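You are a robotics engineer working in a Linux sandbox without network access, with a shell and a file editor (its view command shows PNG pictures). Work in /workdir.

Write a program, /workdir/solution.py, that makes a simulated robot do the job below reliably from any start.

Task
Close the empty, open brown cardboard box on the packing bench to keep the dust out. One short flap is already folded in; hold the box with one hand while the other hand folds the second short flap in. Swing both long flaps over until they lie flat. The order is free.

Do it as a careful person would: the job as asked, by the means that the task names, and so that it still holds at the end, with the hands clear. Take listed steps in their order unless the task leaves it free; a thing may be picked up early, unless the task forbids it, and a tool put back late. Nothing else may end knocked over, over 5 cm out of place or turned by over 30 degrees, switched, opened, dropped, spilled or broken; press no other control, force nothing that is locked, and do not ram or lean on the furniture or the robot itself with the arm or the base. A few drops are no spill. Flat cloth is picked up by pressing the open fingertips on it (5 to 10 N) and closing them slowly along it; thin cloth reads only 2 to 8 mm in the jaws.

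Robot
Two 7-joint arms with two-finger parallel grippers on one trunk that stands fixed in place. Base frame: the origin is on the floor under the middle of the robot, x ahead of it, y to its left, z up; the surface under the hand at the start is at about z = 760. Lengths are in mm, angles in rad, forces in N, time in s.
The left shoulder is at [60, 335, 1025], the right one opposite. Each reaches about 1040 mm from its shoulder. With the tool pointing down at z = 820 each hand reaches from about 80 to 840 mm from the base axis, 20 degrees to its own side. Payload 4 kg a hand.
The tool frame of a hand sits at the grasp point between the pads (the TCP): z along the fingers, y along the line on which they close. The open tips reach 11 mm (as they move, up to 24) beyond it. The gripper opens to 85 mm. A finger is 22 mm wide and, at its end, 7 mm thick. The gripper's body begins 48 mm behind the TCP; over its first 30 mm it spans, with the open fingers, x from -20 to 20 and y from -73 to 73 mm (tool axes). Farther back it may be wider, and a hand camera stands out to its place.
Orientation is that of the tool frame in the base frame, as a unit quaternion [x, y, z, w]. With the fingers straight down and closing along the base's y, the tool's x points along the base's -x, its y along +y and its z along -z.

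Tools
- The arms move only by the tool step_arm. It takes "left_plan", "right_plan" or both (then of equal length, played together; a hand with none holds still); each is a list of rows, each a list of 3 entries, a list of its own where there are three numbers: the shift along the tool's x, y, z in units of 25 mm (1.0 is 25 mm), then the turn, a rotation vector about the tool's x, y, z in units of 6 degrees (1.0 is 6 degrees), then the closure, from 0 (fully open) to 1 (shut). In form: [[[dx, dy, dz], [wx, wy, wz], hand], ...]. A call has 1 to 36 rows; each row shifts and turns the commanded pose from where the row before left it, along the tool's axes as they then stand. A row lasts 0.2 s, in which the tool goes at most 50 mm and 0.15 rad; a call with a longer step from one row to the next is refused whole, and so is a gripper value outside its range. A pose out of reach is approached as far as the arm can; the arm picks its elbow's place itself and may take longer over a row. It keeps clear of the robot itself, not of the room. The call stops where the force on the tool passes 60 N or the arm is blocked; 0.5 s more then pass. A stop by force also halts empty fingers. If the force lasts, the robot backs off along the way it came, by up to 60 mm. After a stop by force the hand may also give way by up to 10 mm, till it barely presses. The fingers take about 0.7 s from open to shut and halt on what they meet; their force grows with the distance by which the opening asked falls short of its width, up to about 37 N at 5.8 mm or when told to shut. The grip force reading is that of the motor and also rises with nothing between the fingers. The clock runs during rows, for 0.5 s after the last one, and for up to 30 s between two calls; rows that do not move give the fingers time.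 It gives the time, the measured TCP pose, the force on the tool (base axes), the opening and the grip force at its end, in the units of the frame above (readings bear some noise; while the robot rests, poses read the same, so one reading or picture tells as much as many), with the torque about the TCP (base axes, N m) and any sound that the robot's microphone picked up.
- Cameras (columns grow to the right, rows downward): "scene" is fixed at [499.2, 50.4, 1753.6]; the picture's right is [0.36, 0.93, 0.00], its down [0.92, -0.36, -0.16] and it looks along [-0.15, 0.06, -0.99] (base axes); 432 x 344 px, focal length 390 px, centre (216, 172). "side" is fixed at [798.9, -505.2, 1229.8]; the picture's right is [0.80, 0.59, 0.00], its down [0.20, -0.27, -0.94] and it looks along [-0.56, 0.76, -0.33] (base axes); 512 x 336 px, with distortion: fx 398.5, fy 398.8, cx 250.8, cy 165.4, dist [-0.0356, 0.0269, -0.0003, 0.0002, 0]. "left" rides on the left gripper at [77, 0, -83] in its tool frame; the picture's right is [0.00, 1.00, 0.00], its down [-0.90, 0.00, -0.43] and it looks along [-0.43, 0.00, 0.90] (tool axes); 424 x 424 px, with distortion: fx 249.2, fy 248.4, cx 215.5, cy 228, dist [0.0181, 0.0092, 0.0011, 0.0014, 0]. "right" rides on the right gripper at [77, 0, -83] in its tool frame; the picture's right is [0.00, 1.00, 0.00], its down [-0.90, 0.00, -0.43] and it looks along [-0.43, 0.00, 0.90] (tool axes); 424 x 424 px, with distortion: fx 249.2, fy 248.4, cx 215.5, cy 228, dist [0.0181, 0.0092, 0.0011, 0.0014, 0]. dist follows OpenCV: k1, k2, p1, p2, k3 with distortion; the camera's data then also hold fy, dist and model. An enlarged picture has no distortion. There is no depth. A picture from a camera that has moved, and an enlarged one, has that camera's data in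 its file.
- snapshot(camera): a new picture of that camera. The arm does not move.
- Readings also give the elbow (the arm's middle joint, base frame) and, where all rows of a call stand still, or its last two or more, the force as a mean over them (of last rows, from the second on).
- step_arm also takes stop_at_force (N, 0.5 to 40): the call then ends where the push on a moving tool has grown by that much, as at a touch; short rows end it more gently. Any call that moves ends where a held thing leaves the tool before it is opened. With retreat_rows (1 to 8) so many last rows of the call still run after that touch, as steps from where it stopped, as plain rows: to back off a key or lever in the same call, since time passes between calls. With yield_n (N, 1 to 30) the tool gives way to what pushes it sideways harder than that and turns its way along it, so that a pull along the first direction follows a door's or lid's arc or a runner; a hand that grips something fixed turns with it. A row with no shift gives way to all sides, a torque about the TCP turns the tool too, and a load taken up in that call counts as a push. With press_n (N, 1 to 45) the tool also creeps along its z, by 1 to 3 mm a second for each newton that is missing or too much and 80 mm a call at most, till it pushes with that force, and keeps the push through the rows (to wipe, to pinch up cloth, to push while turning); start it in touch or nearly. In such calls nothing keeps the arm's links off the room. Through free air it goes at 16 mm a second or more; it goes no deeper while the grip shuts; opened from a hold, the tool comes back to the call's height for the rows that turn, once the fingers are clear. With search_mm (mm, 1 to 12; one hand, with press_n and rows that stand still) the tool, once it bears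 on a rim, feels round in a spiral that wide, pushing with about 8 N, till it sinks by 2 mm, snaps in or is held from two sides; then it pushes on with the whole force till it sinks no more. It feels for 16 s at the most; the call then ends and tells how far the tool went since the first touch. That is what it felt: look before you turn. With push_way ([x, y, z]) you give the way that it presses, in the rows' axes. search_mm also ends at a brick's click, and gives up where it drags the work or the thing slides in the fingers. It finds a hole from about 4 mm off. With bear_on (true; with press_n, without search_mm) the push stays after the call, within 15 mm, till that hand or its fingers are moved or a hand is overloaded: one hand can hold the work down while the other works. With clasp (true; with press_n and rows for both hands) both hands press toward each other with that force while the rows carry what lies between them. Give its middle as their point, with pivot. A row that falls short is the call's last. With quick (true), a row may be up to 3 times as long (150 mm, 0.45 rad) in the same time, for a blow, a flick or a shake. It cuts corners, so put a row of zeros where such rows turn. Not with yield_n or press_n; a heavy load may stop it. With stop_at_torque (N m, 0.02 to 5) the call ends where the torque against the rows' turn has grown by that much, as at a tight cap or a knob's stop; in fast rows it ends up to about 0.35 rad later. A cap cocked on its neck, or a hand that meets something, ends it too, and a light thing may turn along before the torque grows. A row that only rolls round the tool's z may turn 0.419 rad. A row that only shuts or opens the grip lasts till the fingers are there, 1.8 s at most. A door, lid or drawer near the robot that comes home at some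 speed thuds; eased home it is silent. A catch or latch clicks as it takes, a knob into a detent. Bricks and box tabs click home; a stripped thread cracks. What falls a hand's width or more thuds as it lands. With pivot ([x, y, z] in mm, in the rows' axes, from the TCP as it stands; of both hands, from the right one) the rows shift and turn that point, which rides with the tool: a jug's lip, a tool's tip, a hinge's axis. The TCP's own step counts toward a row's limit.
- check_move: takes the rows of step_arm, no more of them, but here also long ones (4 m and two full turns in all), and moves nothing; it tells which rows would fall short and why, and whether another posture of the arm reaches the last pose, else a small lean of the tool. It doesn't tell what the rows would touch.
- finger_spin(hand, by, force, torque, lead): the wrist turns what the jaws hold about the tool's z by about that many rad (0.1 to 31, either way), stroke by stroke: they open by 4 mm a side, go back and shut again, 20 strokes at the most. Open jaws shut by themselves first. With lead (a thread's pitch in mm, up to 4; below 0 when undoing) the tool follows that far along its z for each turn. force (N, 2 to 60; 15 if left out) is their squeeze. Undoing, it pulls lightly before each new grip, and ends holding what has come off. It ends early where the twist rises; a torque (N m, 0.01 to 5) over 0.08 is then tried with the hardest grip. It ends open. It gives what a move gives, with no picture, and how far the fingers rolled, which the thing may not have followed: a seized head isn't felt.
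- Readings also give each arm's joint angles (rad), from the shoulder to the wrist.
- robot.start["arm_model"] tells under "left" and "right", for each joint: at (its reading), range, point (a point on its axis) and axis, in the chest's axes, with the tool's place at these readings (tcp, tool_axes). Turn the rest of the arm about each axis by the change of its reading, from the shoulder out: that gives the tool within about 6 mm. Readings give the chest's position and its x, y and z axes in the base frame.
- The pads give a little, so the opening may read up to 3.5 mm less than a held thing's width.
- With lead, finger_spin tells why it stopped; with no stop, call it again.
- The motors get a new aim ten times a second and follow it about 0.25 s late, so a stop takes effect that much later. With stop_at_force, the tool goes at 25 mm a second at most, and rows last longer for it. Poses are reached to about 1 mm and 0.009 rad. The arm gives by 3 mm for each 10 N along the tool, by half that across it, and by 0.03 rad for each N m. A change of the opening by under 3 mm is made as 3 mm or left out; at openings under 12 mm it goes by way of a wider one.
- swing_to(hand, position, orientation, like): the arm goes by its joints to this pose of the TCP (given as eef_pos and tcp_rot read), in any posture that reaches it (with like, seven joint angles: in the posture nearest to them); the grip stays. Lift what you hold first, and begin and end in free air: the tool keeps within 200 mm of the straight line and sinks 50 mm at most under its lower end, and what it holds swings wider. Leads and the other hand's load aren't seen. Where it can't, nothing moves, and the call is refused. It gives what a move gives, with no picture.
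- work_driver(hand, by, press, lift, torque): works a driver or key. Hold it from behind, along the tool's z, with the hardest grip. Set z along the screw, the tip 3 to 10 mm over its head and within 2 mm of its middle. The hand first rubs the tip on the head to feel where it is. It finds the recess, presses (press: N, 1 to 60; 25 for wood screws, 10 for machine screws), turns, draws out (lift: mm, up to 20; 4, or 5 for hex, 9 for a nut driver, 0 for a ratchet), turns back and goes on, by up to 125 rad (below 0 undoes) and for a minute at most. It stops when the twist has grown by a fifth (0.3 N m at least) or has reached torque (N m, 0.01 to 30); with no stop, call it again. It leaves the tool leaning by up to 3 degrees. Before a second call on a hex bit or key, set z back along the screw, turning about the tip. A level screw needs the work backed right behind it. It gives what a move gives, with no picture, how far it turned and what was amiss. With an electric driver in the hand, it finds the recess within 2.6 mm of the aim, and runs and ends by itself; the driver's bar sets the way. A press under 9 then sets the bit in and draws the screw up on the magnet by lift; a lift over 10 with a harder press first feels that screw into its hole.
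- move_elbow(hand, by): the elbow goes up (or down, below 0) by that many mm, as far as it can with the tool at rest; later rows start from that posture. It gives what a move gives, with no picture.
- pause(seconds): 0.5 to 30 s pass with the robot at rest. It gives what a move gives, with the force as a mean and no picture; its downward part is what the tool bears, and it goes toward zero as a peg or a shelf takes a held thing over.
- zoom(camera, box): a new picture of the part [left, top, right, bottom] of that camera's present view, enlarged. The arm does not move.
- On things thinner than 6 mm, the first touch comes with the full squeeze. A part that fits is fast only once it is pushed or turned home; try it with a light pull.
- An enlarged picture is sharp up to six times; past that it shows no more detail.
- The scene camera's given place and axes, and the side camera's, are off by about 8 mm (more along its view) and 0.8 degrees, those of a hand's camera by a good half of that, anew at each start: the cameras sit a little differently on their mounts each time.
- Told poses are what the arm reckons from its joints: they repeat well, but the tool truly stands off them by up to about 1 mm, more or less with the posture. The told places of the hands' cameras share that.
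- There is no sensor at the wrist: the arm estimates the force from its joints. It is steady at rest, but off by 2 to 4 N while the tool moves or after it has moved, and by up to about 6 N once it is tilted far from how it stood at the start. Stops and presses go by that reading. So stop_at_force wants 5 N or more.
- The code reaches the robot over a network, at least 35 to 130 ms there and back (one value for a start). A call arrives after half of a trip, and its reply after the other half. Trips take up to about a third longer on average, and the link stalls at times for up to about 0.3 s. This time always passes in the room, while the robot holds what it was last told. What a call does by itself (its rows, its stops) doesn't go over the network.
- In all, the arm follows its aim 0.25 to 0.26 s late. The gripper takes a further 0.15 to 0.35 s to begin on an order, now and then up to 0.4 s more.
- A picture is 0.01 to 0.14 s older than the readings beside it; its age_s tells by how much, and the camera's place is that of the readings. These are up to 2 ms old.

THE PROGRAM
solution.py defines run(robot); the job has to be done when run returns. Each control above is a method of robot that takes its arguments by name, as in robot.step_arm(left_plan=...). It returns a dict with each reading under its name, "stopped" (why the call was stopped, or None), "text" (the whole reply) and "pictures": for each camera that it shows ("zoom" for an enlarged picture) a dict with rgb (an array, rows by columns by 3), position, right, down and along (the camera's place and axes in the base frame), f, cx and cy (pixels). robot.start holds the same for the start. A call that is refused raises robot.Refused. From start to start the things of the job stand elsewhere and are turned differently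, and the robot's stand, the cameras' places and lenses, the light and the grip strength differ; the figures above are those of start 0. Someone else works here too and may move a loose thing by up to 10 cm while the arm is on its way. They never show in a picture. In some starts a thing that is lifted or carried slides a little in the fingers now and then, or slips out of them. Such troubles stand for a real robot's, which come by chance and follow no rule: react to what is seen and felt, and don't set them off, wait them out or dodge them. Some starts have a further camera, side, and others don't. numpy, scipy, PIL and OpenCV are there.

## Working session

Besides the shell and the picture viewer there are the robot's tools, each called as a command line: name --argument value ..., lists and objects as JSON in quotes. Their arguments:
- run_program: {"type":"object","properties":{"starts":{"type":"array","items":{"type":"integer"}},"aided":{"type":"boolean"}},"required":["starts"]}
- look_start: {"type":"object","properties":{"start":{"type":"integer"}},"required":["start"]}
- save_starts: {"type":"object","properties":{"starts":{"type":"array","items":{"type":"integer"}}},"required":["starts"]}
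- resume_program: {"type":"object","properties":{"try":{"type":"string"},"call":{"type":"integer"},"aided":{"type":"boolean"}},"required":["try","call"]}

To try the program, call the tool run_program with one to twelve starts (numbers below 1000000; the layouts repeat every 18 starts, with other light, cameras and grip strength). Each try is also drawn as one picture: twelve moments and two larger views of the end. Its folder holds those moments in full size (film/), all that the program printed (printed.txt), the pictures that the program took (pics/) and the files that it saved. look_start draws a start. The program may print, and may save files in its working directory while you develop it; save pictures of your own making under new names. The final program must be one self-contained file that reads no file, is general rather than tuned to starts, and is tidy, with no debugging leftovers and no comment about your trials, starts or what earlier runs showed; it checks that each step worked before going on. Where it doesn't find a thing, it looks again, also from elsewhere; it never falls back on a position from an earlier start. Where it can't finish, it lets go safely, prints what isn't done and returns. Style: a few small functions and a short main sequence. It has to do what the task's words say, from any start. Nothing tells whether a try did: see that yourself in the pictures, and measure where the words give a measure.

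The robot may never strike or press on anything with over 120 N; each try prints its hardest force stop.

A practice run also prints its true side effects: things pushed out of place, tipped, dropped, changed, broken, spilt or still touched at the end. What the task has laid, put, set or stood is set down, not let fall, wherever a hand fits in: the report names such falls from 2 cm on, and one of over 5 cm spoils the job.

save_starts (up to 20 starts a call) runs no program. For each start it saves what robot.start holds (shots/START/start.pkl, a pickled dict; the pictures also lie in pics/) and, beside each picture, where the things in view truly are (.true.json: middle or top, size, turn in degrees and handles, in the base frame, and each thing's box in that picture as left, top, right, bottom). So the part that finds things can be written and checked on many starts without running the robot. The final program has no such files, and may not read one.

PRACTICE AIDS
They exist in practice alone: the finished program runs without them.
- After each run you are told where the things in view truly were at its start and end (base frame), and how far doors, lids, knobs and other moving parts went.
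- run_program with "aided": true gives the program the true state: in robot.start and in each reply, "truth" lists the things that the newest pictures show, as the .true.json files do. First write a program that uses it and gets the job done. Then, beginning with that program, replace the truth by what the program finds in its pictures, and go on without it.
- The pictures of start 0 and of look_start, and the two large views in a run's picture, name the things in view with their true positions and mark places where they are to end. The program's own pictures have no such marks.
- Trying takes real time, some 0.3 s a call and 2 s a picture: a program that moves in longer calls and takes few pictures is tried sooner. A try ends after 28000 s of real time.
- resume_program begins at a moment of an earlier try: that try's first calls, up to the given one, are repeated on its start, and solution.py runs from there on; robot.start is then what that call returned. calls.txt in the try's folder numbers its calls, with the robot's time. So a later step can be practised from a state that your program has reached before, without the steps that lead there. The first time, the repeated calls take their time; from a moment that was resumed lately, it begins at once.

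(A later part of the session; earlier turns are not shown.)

View /workdir/runs/011_start114/film.png

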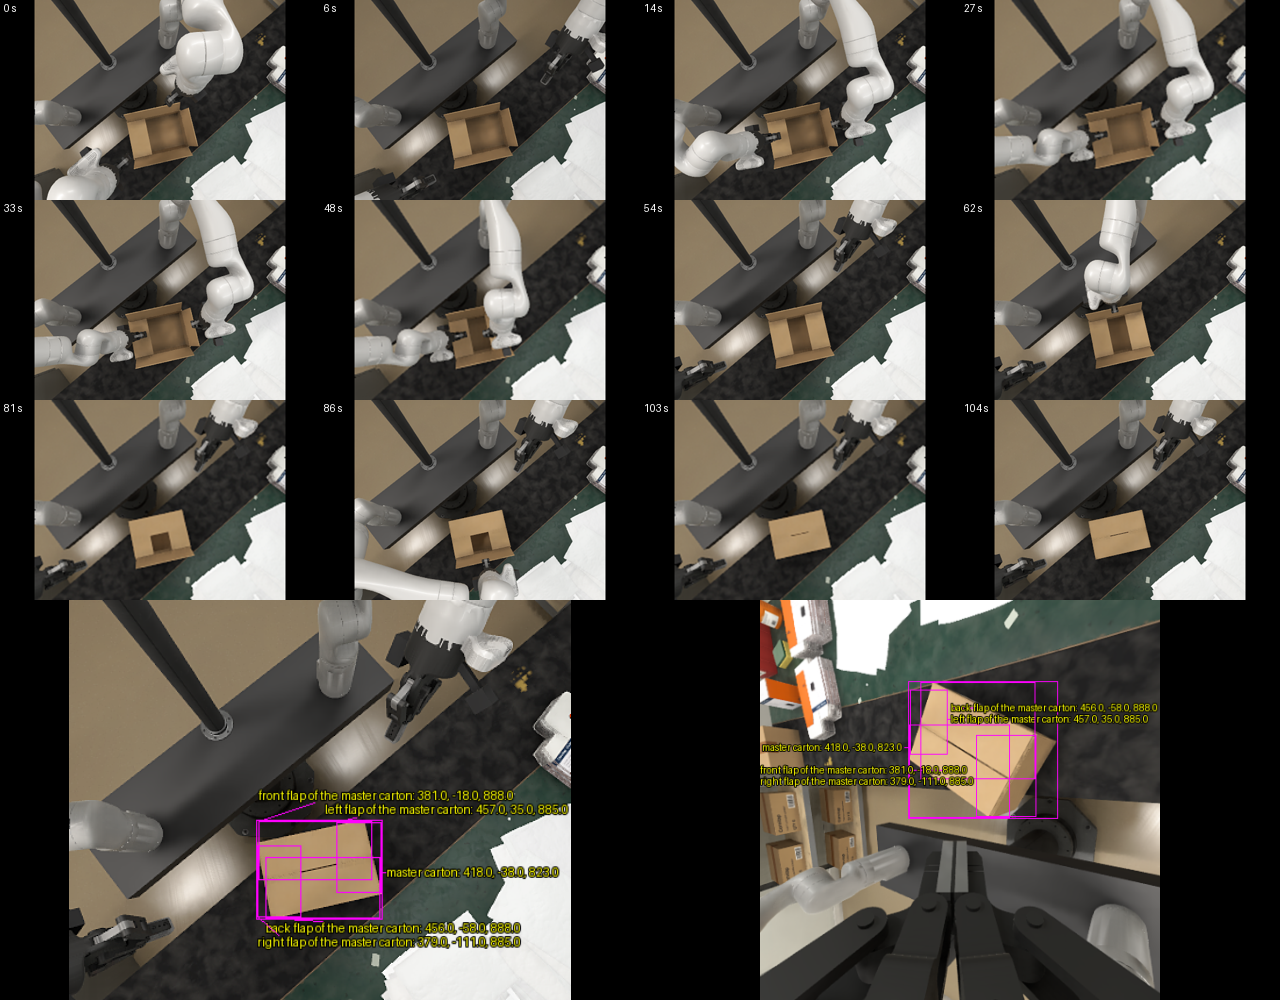

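run_program --starts '[124,125,126,127,128,129,40417,271828,314159,577215,693147,918273]'

```text
start 124: the program ran to its end; ended at 99 s after 60 calls; force stops 0; side effects: none; picture: runs/012_start124/film.png
truly, at the start (base frame, mm): master carton middle [609.0, -178.0, 823.0], turned -48.0 degrees; left flap of the master carton middle [518.0, -76.0, 924.0], turned to 108.0 degrees (shut 0.0, open 108.0); front flap of the master carton middle [537.0, -242.0, 927.0], turned to 108.0 degrees (shut 0.0, open 108.0); back flap of the master carton middle [681.0, -114.0, 927.0], turned to 108.0 degrees (shut 0.0, open 108.0); right flap of the master carton middle [664.0, -240.0, 885.0], turned to -0.0 degrees (shut 0.0, open 108.0)
truly, at the end (base frame, mm): master carton middle [607.0, -176.0, 823.0], turned -48.0 degrees; left flap of the master carton middle [552.0, -115.0, 885.0], turned to -0.0 degrees (shut 0.0, open 108.0); front flap of the master carton middle [575.0, -204.0, 888.0], turned to -0.0 degrees (shut 0.0, open 108.0); back flap of the master carton middle [639.0, -148.0, 888.0], turned to -0.0 degrees (shut 0.0, open 108.0); right flap of the master carton middle [662.0, -238.0, 885.0], turned to -0.0 degrees (shut 0.0, open 108.0)
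truly, parts that move: left flap of the master carton turns from 0 (shut) to 108 (open) degrees: 108 at the start, -0 to 108 on the way, -0 at the end; front flap of the master carton turns from 0 (shut) to 108 (open) degrees: 108 at the start, -0 to 108.1 on the way, -0 at the end; back flap of the master carton turns from 0 (shut) to 108 (open) degrees: 108 at the start, -0 to 108.1 on the way, -0 at the end; right flap of the master carton turns from 0 (shut) to 108 (open) degrees: -0 at the start, -0 to -0 on the way, -0 at the end; tuck flap turns from 90 (shut) to 0 (open) degrees: 12 at the start, 12 to 12 on the way, 12 at the end; right dust flap turns from 0 (shut) to 90 (open) degrees: 90 at the start, 90 to 90 on the way, 90 at the end; left dust flap turns from 0 (shut) to 90 (open) degrees: 90 at the start, 90 to 90 on the way, 90 at the end; carton lid turns from 0 (shut) to 90 (open) degrees: 90 at the start, 90 to 90 on the way, 90 at the end
The box is closed.

start 125: the program ran to its end; ended at 98 s after 60 calls; force stops 0; side effects: none; picture: runs/012_start125/film.png
truly, at the start (base frame, mm): master carton middle [538.0, 22.0, 823.0], turned -8.0 degrees; left flap of the master carton middle [403.0, 41.0, 924.0], turned to 108.0 degrees (shut 0.0, open 108.0); front flap of the master carton middle [524.0, -73.0, 927.0], turned to 108.0 degrees (shut 0.0, open 108.0); back flap of the master carton middle [552.0, 117.0, 927.0], turned to 108.0 degrees (shut 0.0, open 108.0); right flap of the master carton middle [620.0, 10.0, 885.0], turned to -0.0 degrees (shut 0.0, open 108.0); right dust flap middle [821.0, -232.0, 894.0], turned to 90.0 degrees (shut 0.0, open 90.0)
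truly, at the end (base frame, mm): master carton middle [532.0, 22.0, 823.0], turned -8.0 degrees; left flap of the master carton middle [450.0, 34.0, 885.0], turned to -0.0 degrees (shut 0.0, open 108.0); front flap of the master carton middle [525.0, -20.0, 888.0], turned to -0.0 degrees (shut 0.0, open 108.0); back flap of the master carton middle [538.0, 64.0, 888.0], turned to -0.0 degrees (shut 0.0, open 108.0); right flap of the master carton middle [613.0, 10.0, 885.0], turned to -0.0 degrees (shut 0.0, open 108.0)
truly, parts that move: left flap of the master carton turns from 0 (shut) to 108 (open) degrees: 108 at the start, -0 to 108 on the way, -0 at the end; front flap of the master carton turns from 0 (shut) to 108 (open) degrees: 108 at the start, -0 to 108.1 on the way, -0 at the end; back flap of the master carton turns from 0 (shut) to 108 (open) degrees: 108 at the start, -0 to 108.1 on the way, -0 at the end; right flap of the master carton turns from 0 (shut) to 108 (open) degrees: -0 at the start, -0 to -0 on the way, -0 at the end; right dust flap turns from 0 (shut) to 90 (open) degrees: 90 at the start, 90 to 90 on the way, 90 at the end; right dust flap turns from 0 (shut) to 90 (open) degrees: 90 at the start, 90 to 90 on the way, 90 at the end; right dust flap turns from 0 (shut) to 90 (open) degrees: 90 at the start, 90 to 90 on the way, 90 at the end; tuck flap turns from 90 (shut) to 0 (open) degrees: 12 at the start, 12 to 12 on the way, 12 at the end
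The box is closed.

start 126: the program ran to its end; ended at 103 s after 59 calls; force stops 0; side effects: none; picture: runs/012_start126/film.png
truly, at the start (base frame, mm): master carton middle [486.0, 44.0, 823.0], turned -103.0 degrees; left flap of the master carton middle [516.0, 177.0, 924.0], turned to 108.0 degrees (shut 0.0, open 108.0); front flap of the master carton middle [392.0, 65.0, 927.0], turned to 108.0 degrees (shut 0.0, open 108.0); back flap of the master carton middle [580.0, 23.0, 927.0], turned to 108.0 degrees (shut 0.0, open 108.0); right flap of the master carton middle [468.0, -37.0, 885.0], turned to -0.0 degrees (shut 0.0, open 108.0)
truly, at the end (base frame, mm): master carton middle [489.0, 50.0, 823.0], turned -103.0 degrees; left flap of the master carton middle [507.0, 131.0, 885.0], turned to -0.0 degrees (shut 0.0, open 108.0); front flap of the master carton middle [447.0, 60.0, 888.0], turned to -0.0 degrees (shut 0.0, open 108.0); back flap of the master carton middle [530.0, 41.0, 888.0], turned to -0.0 degrees (shut 0.0, open 108.0); right flap of the master carton middle [470.0, -30.0, 885.0], turned to -0.0 degrees (shut 0.0, open 108.0)
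truly, parts that move: left flap of the master carton turns from 0 (shut) to 108 (open) degrees: 108 at the start, -0 to 108 on the way, -0 at the end; front flap of the master carton turns from 0 (shut) to 108 (open) degrees: 108 at the start, -0 to 108.1 on the way, -0 at the end; back flap of the master carton turns from 0 (shut) to 108 (open) degrees: 108 at the start, -0 to 108.1 on the way, -0 at the end; right flap of the master carton turns from 0 (shut) to 108 (open) degrees: -0 at the start, -0 to -0 on the way, -0 at the end; tuck flap turns from 90 (shut) to 0 (open) degrees: 12 at the start, 12 to 12 on the way, 12 at the end; right dust flap turns from 0 (shut) to 90 (open) degrees: 90 at the start, 90 to 90 on the way, 90 at the end; right dust flap turns from 0 (shut) to 90 (open) degrees: 90 at the start, 90 to 90 on the way, 90 at the end; right dust flap turns from 0 (shut) to 90 (open) degrees: 90 at the start, 90 to 90 on the way, 90 at the end
The box is closed.

start 127: the program ran to its end; ended at 100 s after 59 calls; force stops 0; side effects: none; picture: runs/012_start127/film.png
truly, at the start (base frame, mm): master carton middle [525.0, 129.0, 823.0], turned -85.0 degrees; left flap of the master carton middle [513.0, 265.0, 924.0], turned to 108.0 degrees (shut 0.0, open 108.0); front flap of the master carton middle [429.0, 120.0, 927.0], turned to 108.0 degrees (shut 0.0, open 108.0); back flap of the master carton middle [621.0, 138.0, 927.0], turned to 108.0 degrees (shut 0.0, open 108.0); right flap of the master carton middle [532.0, 47.0, 885.0], turned to -0.0 degrees (shut 0.0, open 108.0); scrap of tape middle [608.0, 523.0, 760.0], turned -65.0 degrees; near dust flap middle [582.0, 682.0, 804.0], turned to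 0.0 degrees (shut -60.0, open 90.0); side wall of the flat carton middle [658.0, 694.0, 804.0], turned to -0.0 degrees (shut 0.0, open 90.0)
truly, at the end (base frame, mm): master carton middle [525.0, 134.0, 823.0], turned -85.0 degrees; left flap of the master carton middle [518.0, 216.0, 885.0], turned to -0.0 degrees (shut 0.0, open 108.0); front flap of the master carton middle [483.0, 130.0, 888.0], turned to -0.0 degrees (shut 0.0, open 108.0); back flap of the master carton middle [568.0, 138.0, 888.0], turned to -0.0 degrees (shut 0.0, open 108.0); right flap of the master carton middle [533.0, 52.0, 885.0], turned to -0.0 degrees (shut 0.0, open 108.0); right dust flap middle [721.0, -232.0, 894.0], turned to 90.0 degrees (shut 0.0, open 90.0)
truly, parts that move: left flap of the master carton turns from 0 (shut) to 108 (open) degrees: 108 at the start, -0 to 108 on the way, -0 at the end; front flap of the master carton turns from 0 (shut) to 108 (open) degrees: 108 at the start, -0 to 108.1 on the way, -0 at the end; back flap of the master carton turns from 0 (shut) to 108 (open) degrees: 108 at the start, -0 to 108.1 on the way, -0 at the end; right flap of the master carton turns from 0 (shut) to 108 (open) degrees: -0 at the start, -0 to -0 on the way, -0 at the end; near dust flap turns from -60 (shut) to 90 (open) degrees: 0 at the start, 0 to 0 on the way, 0 at the end; side wall of the flat carton turns from 0 (shut) to 90 (open) degrees: -0 at the start, -0 to -0 on the way, -0 at the end; tuck flap turns from 90 (shut) to 0 (open) degrees: 12 at the start, 12 to 12 on the way, 12 at the end; right dust flap turns from 0 (shut) to 90 (open) degrees: 90 at the start, 90 to 90 on the way, 90 at the end
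The box is closed.

start 128: the program ran to its end; ended at 101 s after 60 calls; force stops 0; side effects: none; picture: runs/012_start128/film.png
truly, at the start (base frame, mm): master carton middle [502.0, -6.0, 823.0], turned 13.0 degrees; left flap of the master carton middle [369.0, -36.0, 924.0], turned to 108.0 degrees (shut 0.0, open 108.0); front flap of the master carton middle [523.0, -100.0, 927.0], turned to 108.0 degrees (shut 0.0, open 108.0); back flap of the master carton middle [481.0, 88.0, 927.0], turned to 108.0 degrees (shut 0.0, open 108.0); right flap of the master carton middle [582.0, 12.0, 885.0], turned to -0.0 degrees (shut 0.0, open 108.0); right dust flap middle [771.0, -232.0, 894.0], turned to 90.0 degrees (shut 0.0, open 90.0)
truly, at the end (base frame, mm): master carton middle [500.0, -6.0, 823.0], turned 13.0 degrees; left flap of the master carton middle [419.0, -24.0, 885.0], turned to -0.0 degrees (shut 0.0, open 108.0); front flap of the master carton middle [509.0, -47.0, 888.0], turned to -0.0 degrees (shut 0.0, open 108.0); back flap of the master carton middle [490.0, 36.0, 888.0], turned to -0.0 degrees (shut 0.0, open 108.0); right flap of the master carton middle [580.0, 13.0, 885.0], turned to -0.0 degrees (shut 0.0, open 108.0)
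truly, parts that move: left flap of the master carton turns from 0 (shut) to 108 (open) degrees: 108 at the start, -0 to 108 on the way, -0 at the end; front flap of the master carton turns from 0 (shut) to 108 (open) degrees: 108 at the start, -0 to 108.1 on the way, -0 at the end; back flap of the master carton turns from 0 (shut) to 108 (open) degrees: 108 at the start, -0 to 108.1 on the way, -0 at the end; right flap of the master carton turns from 0 (shut) to 108 (open) degrees: -0 at the start, -0 to -0 on the way, -0 at the end; right dust flap turns from 0 (shut) to 90 (open) degrees: 90 at the start, 90 to 90 on the way, 90 at the end; right dust flap turns from 0 (shut) to 90 (open) degrees: 90 at the start, 90 to 90 on the way, 90 at the end; right dust flap turns from 0 (shut) to 90 (open) degrees: 90 at the start, 90 to 90 on the way, 90 at the end; tuck flap turns from 90 (shut) to 0 (open) degrees: 12 at the start, 12 to 12 on the way, 12 at the end
The box is closed.

start 129: the program ran to its end; ended at 97 s after 60 calls; force stops 0; side effects: none; picture: runs/012_start129/film.png
truly, at the start (base frame, mm): master carton middle [537.0, -83.0, 823.0], turned 33.0 degrees; left flap of the master carton middle [423.0, -157.0, 924.0], turned to 108.0 degrees (shut 0.0, open 108.0); front flap of the master carton middle [589.0, -164.0, 927.0], turned to 108.0 degrees (shut 0.0, open 108.0); back flap of the master carton middle [485.0, -2.0, 927.0], turned to 108.0 degrees (shut 0.0, open 108.0); right flap of the master carton middle [606.0, -38.0, 885.0], turned to -0.0 degrees (shut 0.0, open 108.0)
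truly, at the end (base frame, mm): master carton middle [534.0, -85.0, 823.0], turned 33.0 degrees; left flap of the master carton middle [465.0, -130.0, 885.0], turned to -0.0 degrees (shut 0.0, open 108.0); front flap of the master carton middle [557.0, -121.0, 888.0], turned to -0.0 degrees (shut 0.0, open 108.0); back flap of the master carton middle [511.0, -49.0, 888.0], turned to -0.0 degrees (shut 0.0, open 108.0); right flap of the master carton middle [603.0, -40.0, 885.0], turned to -0.0 degrees (shut 0.0, open 108.0); tuck flap middle [803.0, -338.0, 952.0], turned to 12.0 degrees (shut 90.0, open 0.0)
truly, parts that move: left flap of the master carton turns from 0 (shut) to 108 (open) degrees: 108 at the start, -0 to 108 on the way, -0 at the end; front flap of the master carton turns from 0 (shut) to 108 (open) degrees: 108 at the start, -0 to 108.1 on the way, -0 at the end; back flap of the master carton turns from 0 (shut) to 108 (open) degrees: 108 at the start, -0 to 108.1 on the way, -0 at the end; right flap of the master carton turns from 0 (shut) to 108 (open) degrees: -0 at the start, -0 to -0 on the way, -0 at the end; right dust flap turns from 0 (shut) to 90 (open) degrees: 90 at the start, 90 to 90 on the way, 90 at the end; right dust flap turns from 0 (shut) to 90 (open) degrees: 90 at the start, 90 to 90 on the way, 90 at the end; tuck flap turns from 90 (shut) to 0 (open) degrees: 12 at the start, 12 to 12 on the way, 12 at the end; carton lid turns from 0 (shut) to 90 (open) degrees: 90 at the start, 90 to 90 on the way, 90 at the end
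The box is closed.

start 40417: the program ran to its end; ended at 106 s after 59 calls; force stops 0; side effects: none; picture: runs/012_start40417/film.png
truly, at the start (base frame, mm): master carton middle [479.0, 91.0, 823.0], turned -88.0 degrees; left flap of the master carton middle [474.0, 227.0, 924.0], turned to 108.0 degrees (shut 0.0, open 108.0); front flap of the master carton middle [383.0, 87.0, 927.0], turned to 108.0 degrees (shut 0.0, open 108.0); back flap of the master carton middle [575.0, 95.0, 927.0], turned to 108.0 degrees (shut 0.0, open 108.0); right flap of the master carton middle [482.0, 8.0, 885.0], turned to -0.0 degrees (shut 0.0, open 108.0)
truly, at the end (base frame, mm): master carton middle [479.0, 97.0, 823.0], turned -88.0 degrees; left flap of the master carton middle [476.0, 179.0, 885.0], turned to -0.0 degrees (shut 0.0, open 108.0); front flap of the master carton middle [437.0, 95.0, 888.0], turned to -0.0 degrees (shut 0.0, open 108.0); back flap of the master carton middle [522.0, 99.0, 888.0], turned to -0.0 degrees (shut 0.0, open 108.0); right flap of the master carton middle [483.0, 15.0, 885.0], turned to -0.0 degrees (shut 0.0, open 108.0)
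truly, parts that move: left flap of the master carton turns from 0 (shut) to 108 (open) degrees: 108 at the start, -0 to 108 on the way, -0 at the end; front flap of the master carton turns from 0 (shut) to 108 (open) degrees: 108 at the start, -0 to 108.1 on the way, -0 at the end; back flap of the master carton turns from 0 (shut) to 108 (open) degrees: 108 at the start, -0 to 108.1 on the way, -0 at the end; right flap of the master carton turns from 0 (shut) to 108 (open) degrees: -0 at the start, -0 to -0 on the way, -0 at the end; right dust flap turns from 0 (shut) to 90 (open) degrees: 90 at the start, 90 to 90 on the way, 90 at the end; tuck flap turns from 90 (shut) to 0 (open) degrees: 12 at the start, 12 to 12 on the way, 12 at the end; carton lid turns from 0 (shut) to 90 (open) degrees: 90 at the start, 90 to 90 on the way, 90 at the end; right dust flap turns from 0 (shut) to 90 (open) degrees: 90 at the start, 90 to 90 on the way, 90 at the end
The box is closed.

start 271828: the program ran to its end; ended at 106 s after 60 calls; force stops 0; side effects: none; picture: runs/012_start271828/film.png
truly, at the start (base frame, mm): master carton middle [461.0, 63.0, 823.0], turned 71.0 degrees; left flap of the master carton middle [417.0, -66.0, 924.0], turned to 108.0 degrees (shut 0.0, open 108.0); front flap of the master carton middle [552.0, 32.0, 927.0], turned to 108.0 degrees (shut 0.0, open 108.0); back flap of the master carton middle [370.0, 94.0, 927.0], turned to 108.0 degrees (shut 0.0, open 108.0); right flap of the master carton middle [487.0, 141.0, 885.0], turned to -0.0 degrees (shut 0.0, open 108.0); right dust flap middle [771.0, -232.0, 894.0], turned to 90.0 degrees (shut 0.0, open 90.0); tuck flap middle [803.0, -288.0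, 952.0], turned to 12.0 degrees (shut 90.0, open 0.0); carton lid middle [805.0, -288.0, 911.0], turned to 90.0 degrees (shut 0.0, open 90.0); left dust flap middle [773.0, -344.0, 894.0], turned to 90.0 degrees (shut 0.0, open 90.0); volume knob middle [704.0, -417.0, 850.0], turned to 60.0 degrees (shut 0.0, open 120.0); scrap of tape middle [733.0, -27.0, 760.0], turned -48.0 degrees
truly, at the end (base frame, mm): master carton middle [460.0, 59.0, 823.0], turned 71.0 degrees; left flap of the master carton middle [434.0, -19.0, 885.0], turned to -0.0 degrees (shut 0.0, open 108.0); front flap of the master carton middle [501.0, 45.0, 888.0], turned to -0.0 degrees (shut 0.0, open 108.0); back flap of the master carton middle [420.0, 73.0, 888.0], turned to -0.0 degrees (shut 0.0, open 108.0); right flap of the master carton middle [487.0, 137.0, 885.0], turned to -0.0 degrees (shut 0.0, open 108.0)
truly, parts that move: left flap of the master carton turns from 0 (shut) to 108 (open) degrees: 108 at the start, -0 to 108 on the way, -0 at the end; front flap of the master carton turns from 0 (shut) to 108 (open) degrees: 108 at the start, -0 to 108.1 on the way, -0 at the end; back flap of the master carton turns from 0 (shut) to 108 (open) degrees: 108 at the start, -0 to 108.1 on the way, -0 at the end; right flap of the master carton turns from 0 (shut) to 108 (open) degrees: -0 at the start, -0 to -0 on the way, -0 at the end; right dust flap turns from 0 (shut) to 90 (open) degrees: 90 at the start, 90 to 90 on the way, 90 at the end; tuck flap turns from 90 (shut) to 0 (open) degrees: 12 at the start, 12 to 12 on the way, 12 at the end; carton lid turns from 0 (shut) to 90 (open) degrees: 90 at the start, 90 to 90 on the way, 90 at the end; left dust flap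 turns from 0 (shut) to 90 (open) degrees: 90 at the start, 90 to 90 on the way, 90 at the end
The box is closed.

start 314159: the program ran to its end; ended at 99 s after 59 calls; force stops 0; side effects: none; picture: runs/012_start314159/film.png
truly, at the start (base frame, mm): master carton middle [487.0, -124.0, 823.0], turned -31.0 degrees; left flap of the master carton middle [370.0, -54.0, 924.0], turned to 108.0 degrees (shut 0.0, open 108.0); front flap of the master carton middle [437.0, -207.0, 927.0], turned to 108.0 degrees (shut 0.0, open 108.0); back flap of the master carton middle [537.0, -42.0, 927.0], turned to 108.0 degrees (shut 0.0, open 108.0); right flap of the master carton middle [558.0, -167.0, 885.0], turned to -0.0 degrees (shut 0.0, open 108.0); tuck flap middle [753.0, -288.0, 952.0], turned to 12.0 degrees (shut 90.0, open 0.0); volume knob middle [654.0, -417.0, 850.0], turned to 60.0 degrees (shut 0.0, open 120.0); right dust flap middle [721.0, -232.0, 894.0], turned to 90.0 degrees (shut 0.0, open 90.0); left dust flap middle [723.0, -344.0, 894.0], turned to 90.0 degrees (shut 0.0, open 90.0)
truly, at the end (base frame, mm): master carton middle [479.0, -119.0, 823.0], turned -31.0 degrees; left flap of the master carton middle [408.0, -76.0, 885.0], turned to -0.0 degrees (shut 0.0, open 108.0); front flap of the master carton middle [457.0, -155.0, 888.0], turned to -0.0 degrees (shut 0.0, open 108.0); back flap of the master carton middle [501.0, -82.0, 888.0], turned to -0.0 degrees (shut 0.0, open 108.0); right flap of the master carton middle [550.0, -161.0, 885.0], turned to -0.0 degrees (shut 0.0, open 108.0); tuck flap middle [753.0, -288.0, 952.0], turned to 12.0 degrees (shut 90.0, open 0.0)
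truly, parts that move: left flap of the master carton turns from 0 (shut) to 108 (open) degrees: 108 at the start, -0 to 108 on the way, -0 at the end; front flap of the master carton turns from 0 (shut) to 108 (open) degrees: 108 at the start, -0 to 108.1 on the way, -0 at the end; back flap of the master carton turns from 0 (shut) to 108 (open) degrees: 108 at the start, -0 to 108.1 on the way, -0 at the end; right flap of the master carton turns from 0 (shut) to 108 (open) degrees: -0 at the start, -0 to -0 on the way, -0 at the end; tuck flap turns from 90 (shut) to 0 (open) degrees: 12 at the start, 12 to 12 on the way, 12 at the end; volume knob turns from 0 (shut) to 120 (open) degrees: 60 at the start, 60 to 60 on the way, 60 at the end; right dust flap turns from 0 (shut) to 90 (open) degrees: 90 at the start, 90 to 90 on the way, 90 at the end; left dust flap turns from 0 (shut) to 90 (open) degrees: 90 at the start, 90 to 90 on the way, 90 at the end
The box is closed.

start 577215: the program ran to its end; ended at 102 s after 59 calls; force stops 0; side effects: none; picture: runs/012_start577215/film.png
truly, at the start (base frame, mm): master carton middle [449.0, 146.0, 823.0], turned 49.0 degrees; left flap of the master carton middle [359.0, 43.0, 924.0], turned to 108.0 degrees (shut 0.0, open 108.0); front flap of the master carton middle [521.0, 83.0, 927.0], turned to 108.0 degrees (shut 0.0, open 108.0); back flap of the master carton middle [377.0, 209.0, 927.0], turned to 108.0 degrees (shut 0.0, open 108.0); right flap of the master carton middle [503.0, 208.0, 885.0], turned to -0.0 degrees (shut 0.0, open 108.0); scrap of tape middle [608.0, 473.0, 760.0], turned -65.0 degrees
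truly, at the end (base frame, mm): master carton middle [446.0, 142.0, 823.0], turned 49.0 degrees; left flap of the master carton middle [392.0, 80.0, 885.0], turned to -0.0 degrees (shut 0.0, open 108.0); front flap of the master carton middle [478.0, 114.0, 888.0], turned to -0.0 degrees (shut 0.0, open 108.0); back flap of the master carton middle [414.0, 170.0, 888.0], turned to -0.0 degrees (shut 0.0, open 108.0); right flap of the master carton middle [501.0, 204.0, 885.0], turned to -0.0 degrees (shut 0.0, open 108.0)
truly, parts that move: left flap of the master carton turns from 0 (shut) to 108 (open) degrees: 108 at the start, -0 to 108 on the way, -0 at the end; front flap of the master carton turns from 0 (shut) to 108 (open) degrees: 108 at the start, -0 to 108.1 on the way, -0 at the end; back flap of the master carton turns from 0 (shut) to 108 (open) degrees: 108 at the start, -0 to 108.1 on the way, -0 at the end; right flap of the master carton turns from 0 (shut) to 108 (open) degrees: -0 at the start, -0 to -0 on the way, -0 at the end; right dust flap turns from 0 (shut) to 90 (open) degrees: 90 at the start, 90 to 90 on the way, 90 at the end; tuck flap turns from 90 (shut) to 0 (open) degrees: 12 at the start, 12 to 12 on the way, 12 at the end; near dust flap turns from -60 (shut) to 90 (open) degrees: 0 at the start, 0 to 0 on the way, 0 at the end; right dust flap turns from 0 (shut) to 90 (open) degrees: 90 at the start, 90 to 90 on the way, 90 at the end
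The box is closed.

start 693147: the program ran to its end; ended at 96 s after 59 calls; force stops 0; side effects: none; picture: runs/012_start693147/film.png
truly, at the start (base frame, mm): master carton middle [537.0, -83.0, 823.0], turned 33.0 degrees; left flap of the master carton middle [423.0, -157.0, 924.0], turned to 108.0 degrees (shut 0.0, open 108.0); front flap of the master carton middle [589.0, -164.0, 927.0], turned to 108.0 degrees (shut 0.0, open 108.0); back flap of the master carton middle [485.0, -2.0, 927.0], turned to 108.0 degrees (shut 0.0, open 108.0); right flap of the master carton middle [606.0, -38.0, 885.0], turned to -0.0 degrees (shut 0.0, open 108.0)
truly, at the end (base frame, mm): master carton middle [531.0, -87.0, 823.0], turned 33.0 degrees; left flap of the master carton middle [462.0, -131.0, 885.0], turned to -0.0 degrees (shut 0.0, open 108.0); front flap of the master carton middle [554.0, -123.0, 888.0], turned to -0.0 degrees (shut 0.0, open 108.0); back flap of the master carton middle [508.0, -51.0, 888.0], turned to -0.0 degrees (shut 0.0, open 108.0); right flap of the master carton middle [601.0, -42.0, 885.0], turned to -0.0 degrees (shut 0.0, open 108.0); tuck flap middle [803.0, -337.0, 952.0], turned to 12.0 degrees (shut 90.0, open 0.0); right dust flap middle [771.0, -282.0, 894.0], turned to 90.0 degrees (shut 0.0, open 90.0)
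truly, parts that move: left flap of the master carton turns from 0 (shut) to 108 (open) degrees: 108 at the start, -0 to 108 on the way, -0 at the end; front flap of the master carton turns from 0 (shut) to 108 (open) degrees: 108 at the start, -0 to 108.1 on the way, -0 at the end; back flap of the master carton turns from 0 (shut) to 108 (open) degrees: 108 at the start, -0 to 108.1 on the way, -0 at the end; right flap of the master carton turns from 0 (shut) to 108 (open) degrees: -0 at the start, -0 to -0 on the way, -0 at the end; right dust flap turns from 0 (shut) to 90 (open) degrees: 90 at the start, 90 to 90 on the way, 90 at the end; right dust flap turns from 0 (shut) to 90 (open) degrees: 90 at the start, 90 to 90 on the way, 90 at the end; tuck flap turns from 90 (shut) to 0 (open) degrees: 12 at the start, 12 to 12 on the way, 12 at the end; carton lid turns from 0 (shut) to 90 (open) degrees: 90 at the start, 90 to 90 on the way, 90 at the end
The box is closed.

start 918273: the program ran to its end; ended at 102 s after 59 calls; force stops 0; side effects: none; picture: runs/012_start918273/film.png
truly, at the start (base frame, mm): master carton middle [537.0, -83.0, 823.0], turned 33.0 degrees; left flap of the master carton middle [423.0, -157.0, 924.0], turned to 108.0 degrees (shut 0.0, open 108.0); front flap of the master carton middle [589.0, -164.0, 927.0], turned to 108.0 degrees (shut 0.0, open 108.0); back flap of the master carton middle [485.0, -2.0, 927.0], turned to 108.0 degrees (shut 0.0, open 108.0); right flap of the master carton middle [606.0, -38.0, 885.0], turned to -0.0 degrees (shut 0.0, open 108.0); tuck flap middle [803.0, -338.0, 952.0], turned to 12.0 degrees (shut 90.0, open 0.0); right dust flap middle [771.0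, -282.0, 894.0], turned to 90.0 degrees (shut 0.0, open 90.0); volume knob middle [704.0, -467.0, 850.0], turned to 60.0 degrees (shut 0.0, open 120.0); left dust flap middle [773.0, -394.0, 894.0], turned to 90.0 degrees (shut 0.0, open 90.0); carton lid middle [805.0, -338.0, 911.0], turned to 90.0 degrees (shut 0.0, open 90.0); portable speaker middle [705.0, -492.0, 802.0], turned -86.0 degrees; speaker carton middle [770.0, -338.0, 819.0], turned 91.0 degrees
truly, at the end (base frame, mm): master carton middle [533.0, -86.0, 823.0], turned 33.0 degrees; left flap of the master carton middle [464.0, -131.0, 885.0], turned to -0.0 degrees (shut 0.0, open 108.0); front flap of the master carton middle [556.0, -122.0, 888.0], turned to -0.0 degrees (shut 0.0, open 108.0); back flap of the master carton middle [510.0, -51.0, 888.0], turned to -0.0 degrees (shut 0.0, open 108.0); right flap of the master carton middle [603.0, -42.0, 885.0], turned to -0.0 degrees (shut 0.0, open 108.0); tuck flap middle [803.0, -338.0, 952.0], turned to 12.0 degrees (shut 90.0, open 0.0); right dust flap middle [771.0, -282.0, 894.0], turned to 90.0 degrees (shut 0.0, open 90.0)
truly, parts that move: left flap of the master carton turns from 0 (shut) to 108 (open) degrees: 108 at the start, -0 to 108 on the way, -0 at the end; front flap of the master carton turns from 0 (shut) to 108 (open) degrees: 108 at the start, -0 to 108.1 on the way, -0 at the end; back flap of the master carton turns from 0 (shut) to 108 (open) degrees: 108 at the start, -0 to 108.1 on the way, -0 at the end; right flap of the master carton turns from 0 (shut) to 108 (open) degrees: -0 at the start, -0 to -0 on the way, -0 at the end; tuck flap turns from 90 (shut) to 0 (open) degrees: 12 at the start, 12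 to 12 on the way, 12 at the end; right dust flap turns from 0 (shut) to 90 (open) degrees: 90 at the start, 90 to 90 on the way, 90 at the end; volume knob turns from 0 (shut) to 120 (open) degrees: 60 at the start, 60 to 60 on the way, 60 at the end; left dust flap turns from 0 (shut) to 90 (open) degrees: 90 at the start, 90 to 90 on the way, 90 at the end
The box is closed.
```

```bash
cd /workdir; md5sum solution.py dev/final.py; cat runs/011_*/printed.txt runs/012_*/printed.txt | sort | uniq -c
```

```text
68ef54c54943d3193e628e1d211cfca9  solution.py
68ef54c54943d3193e628e1d211cfca9  dev/final.py
     24 The box is closed.
```

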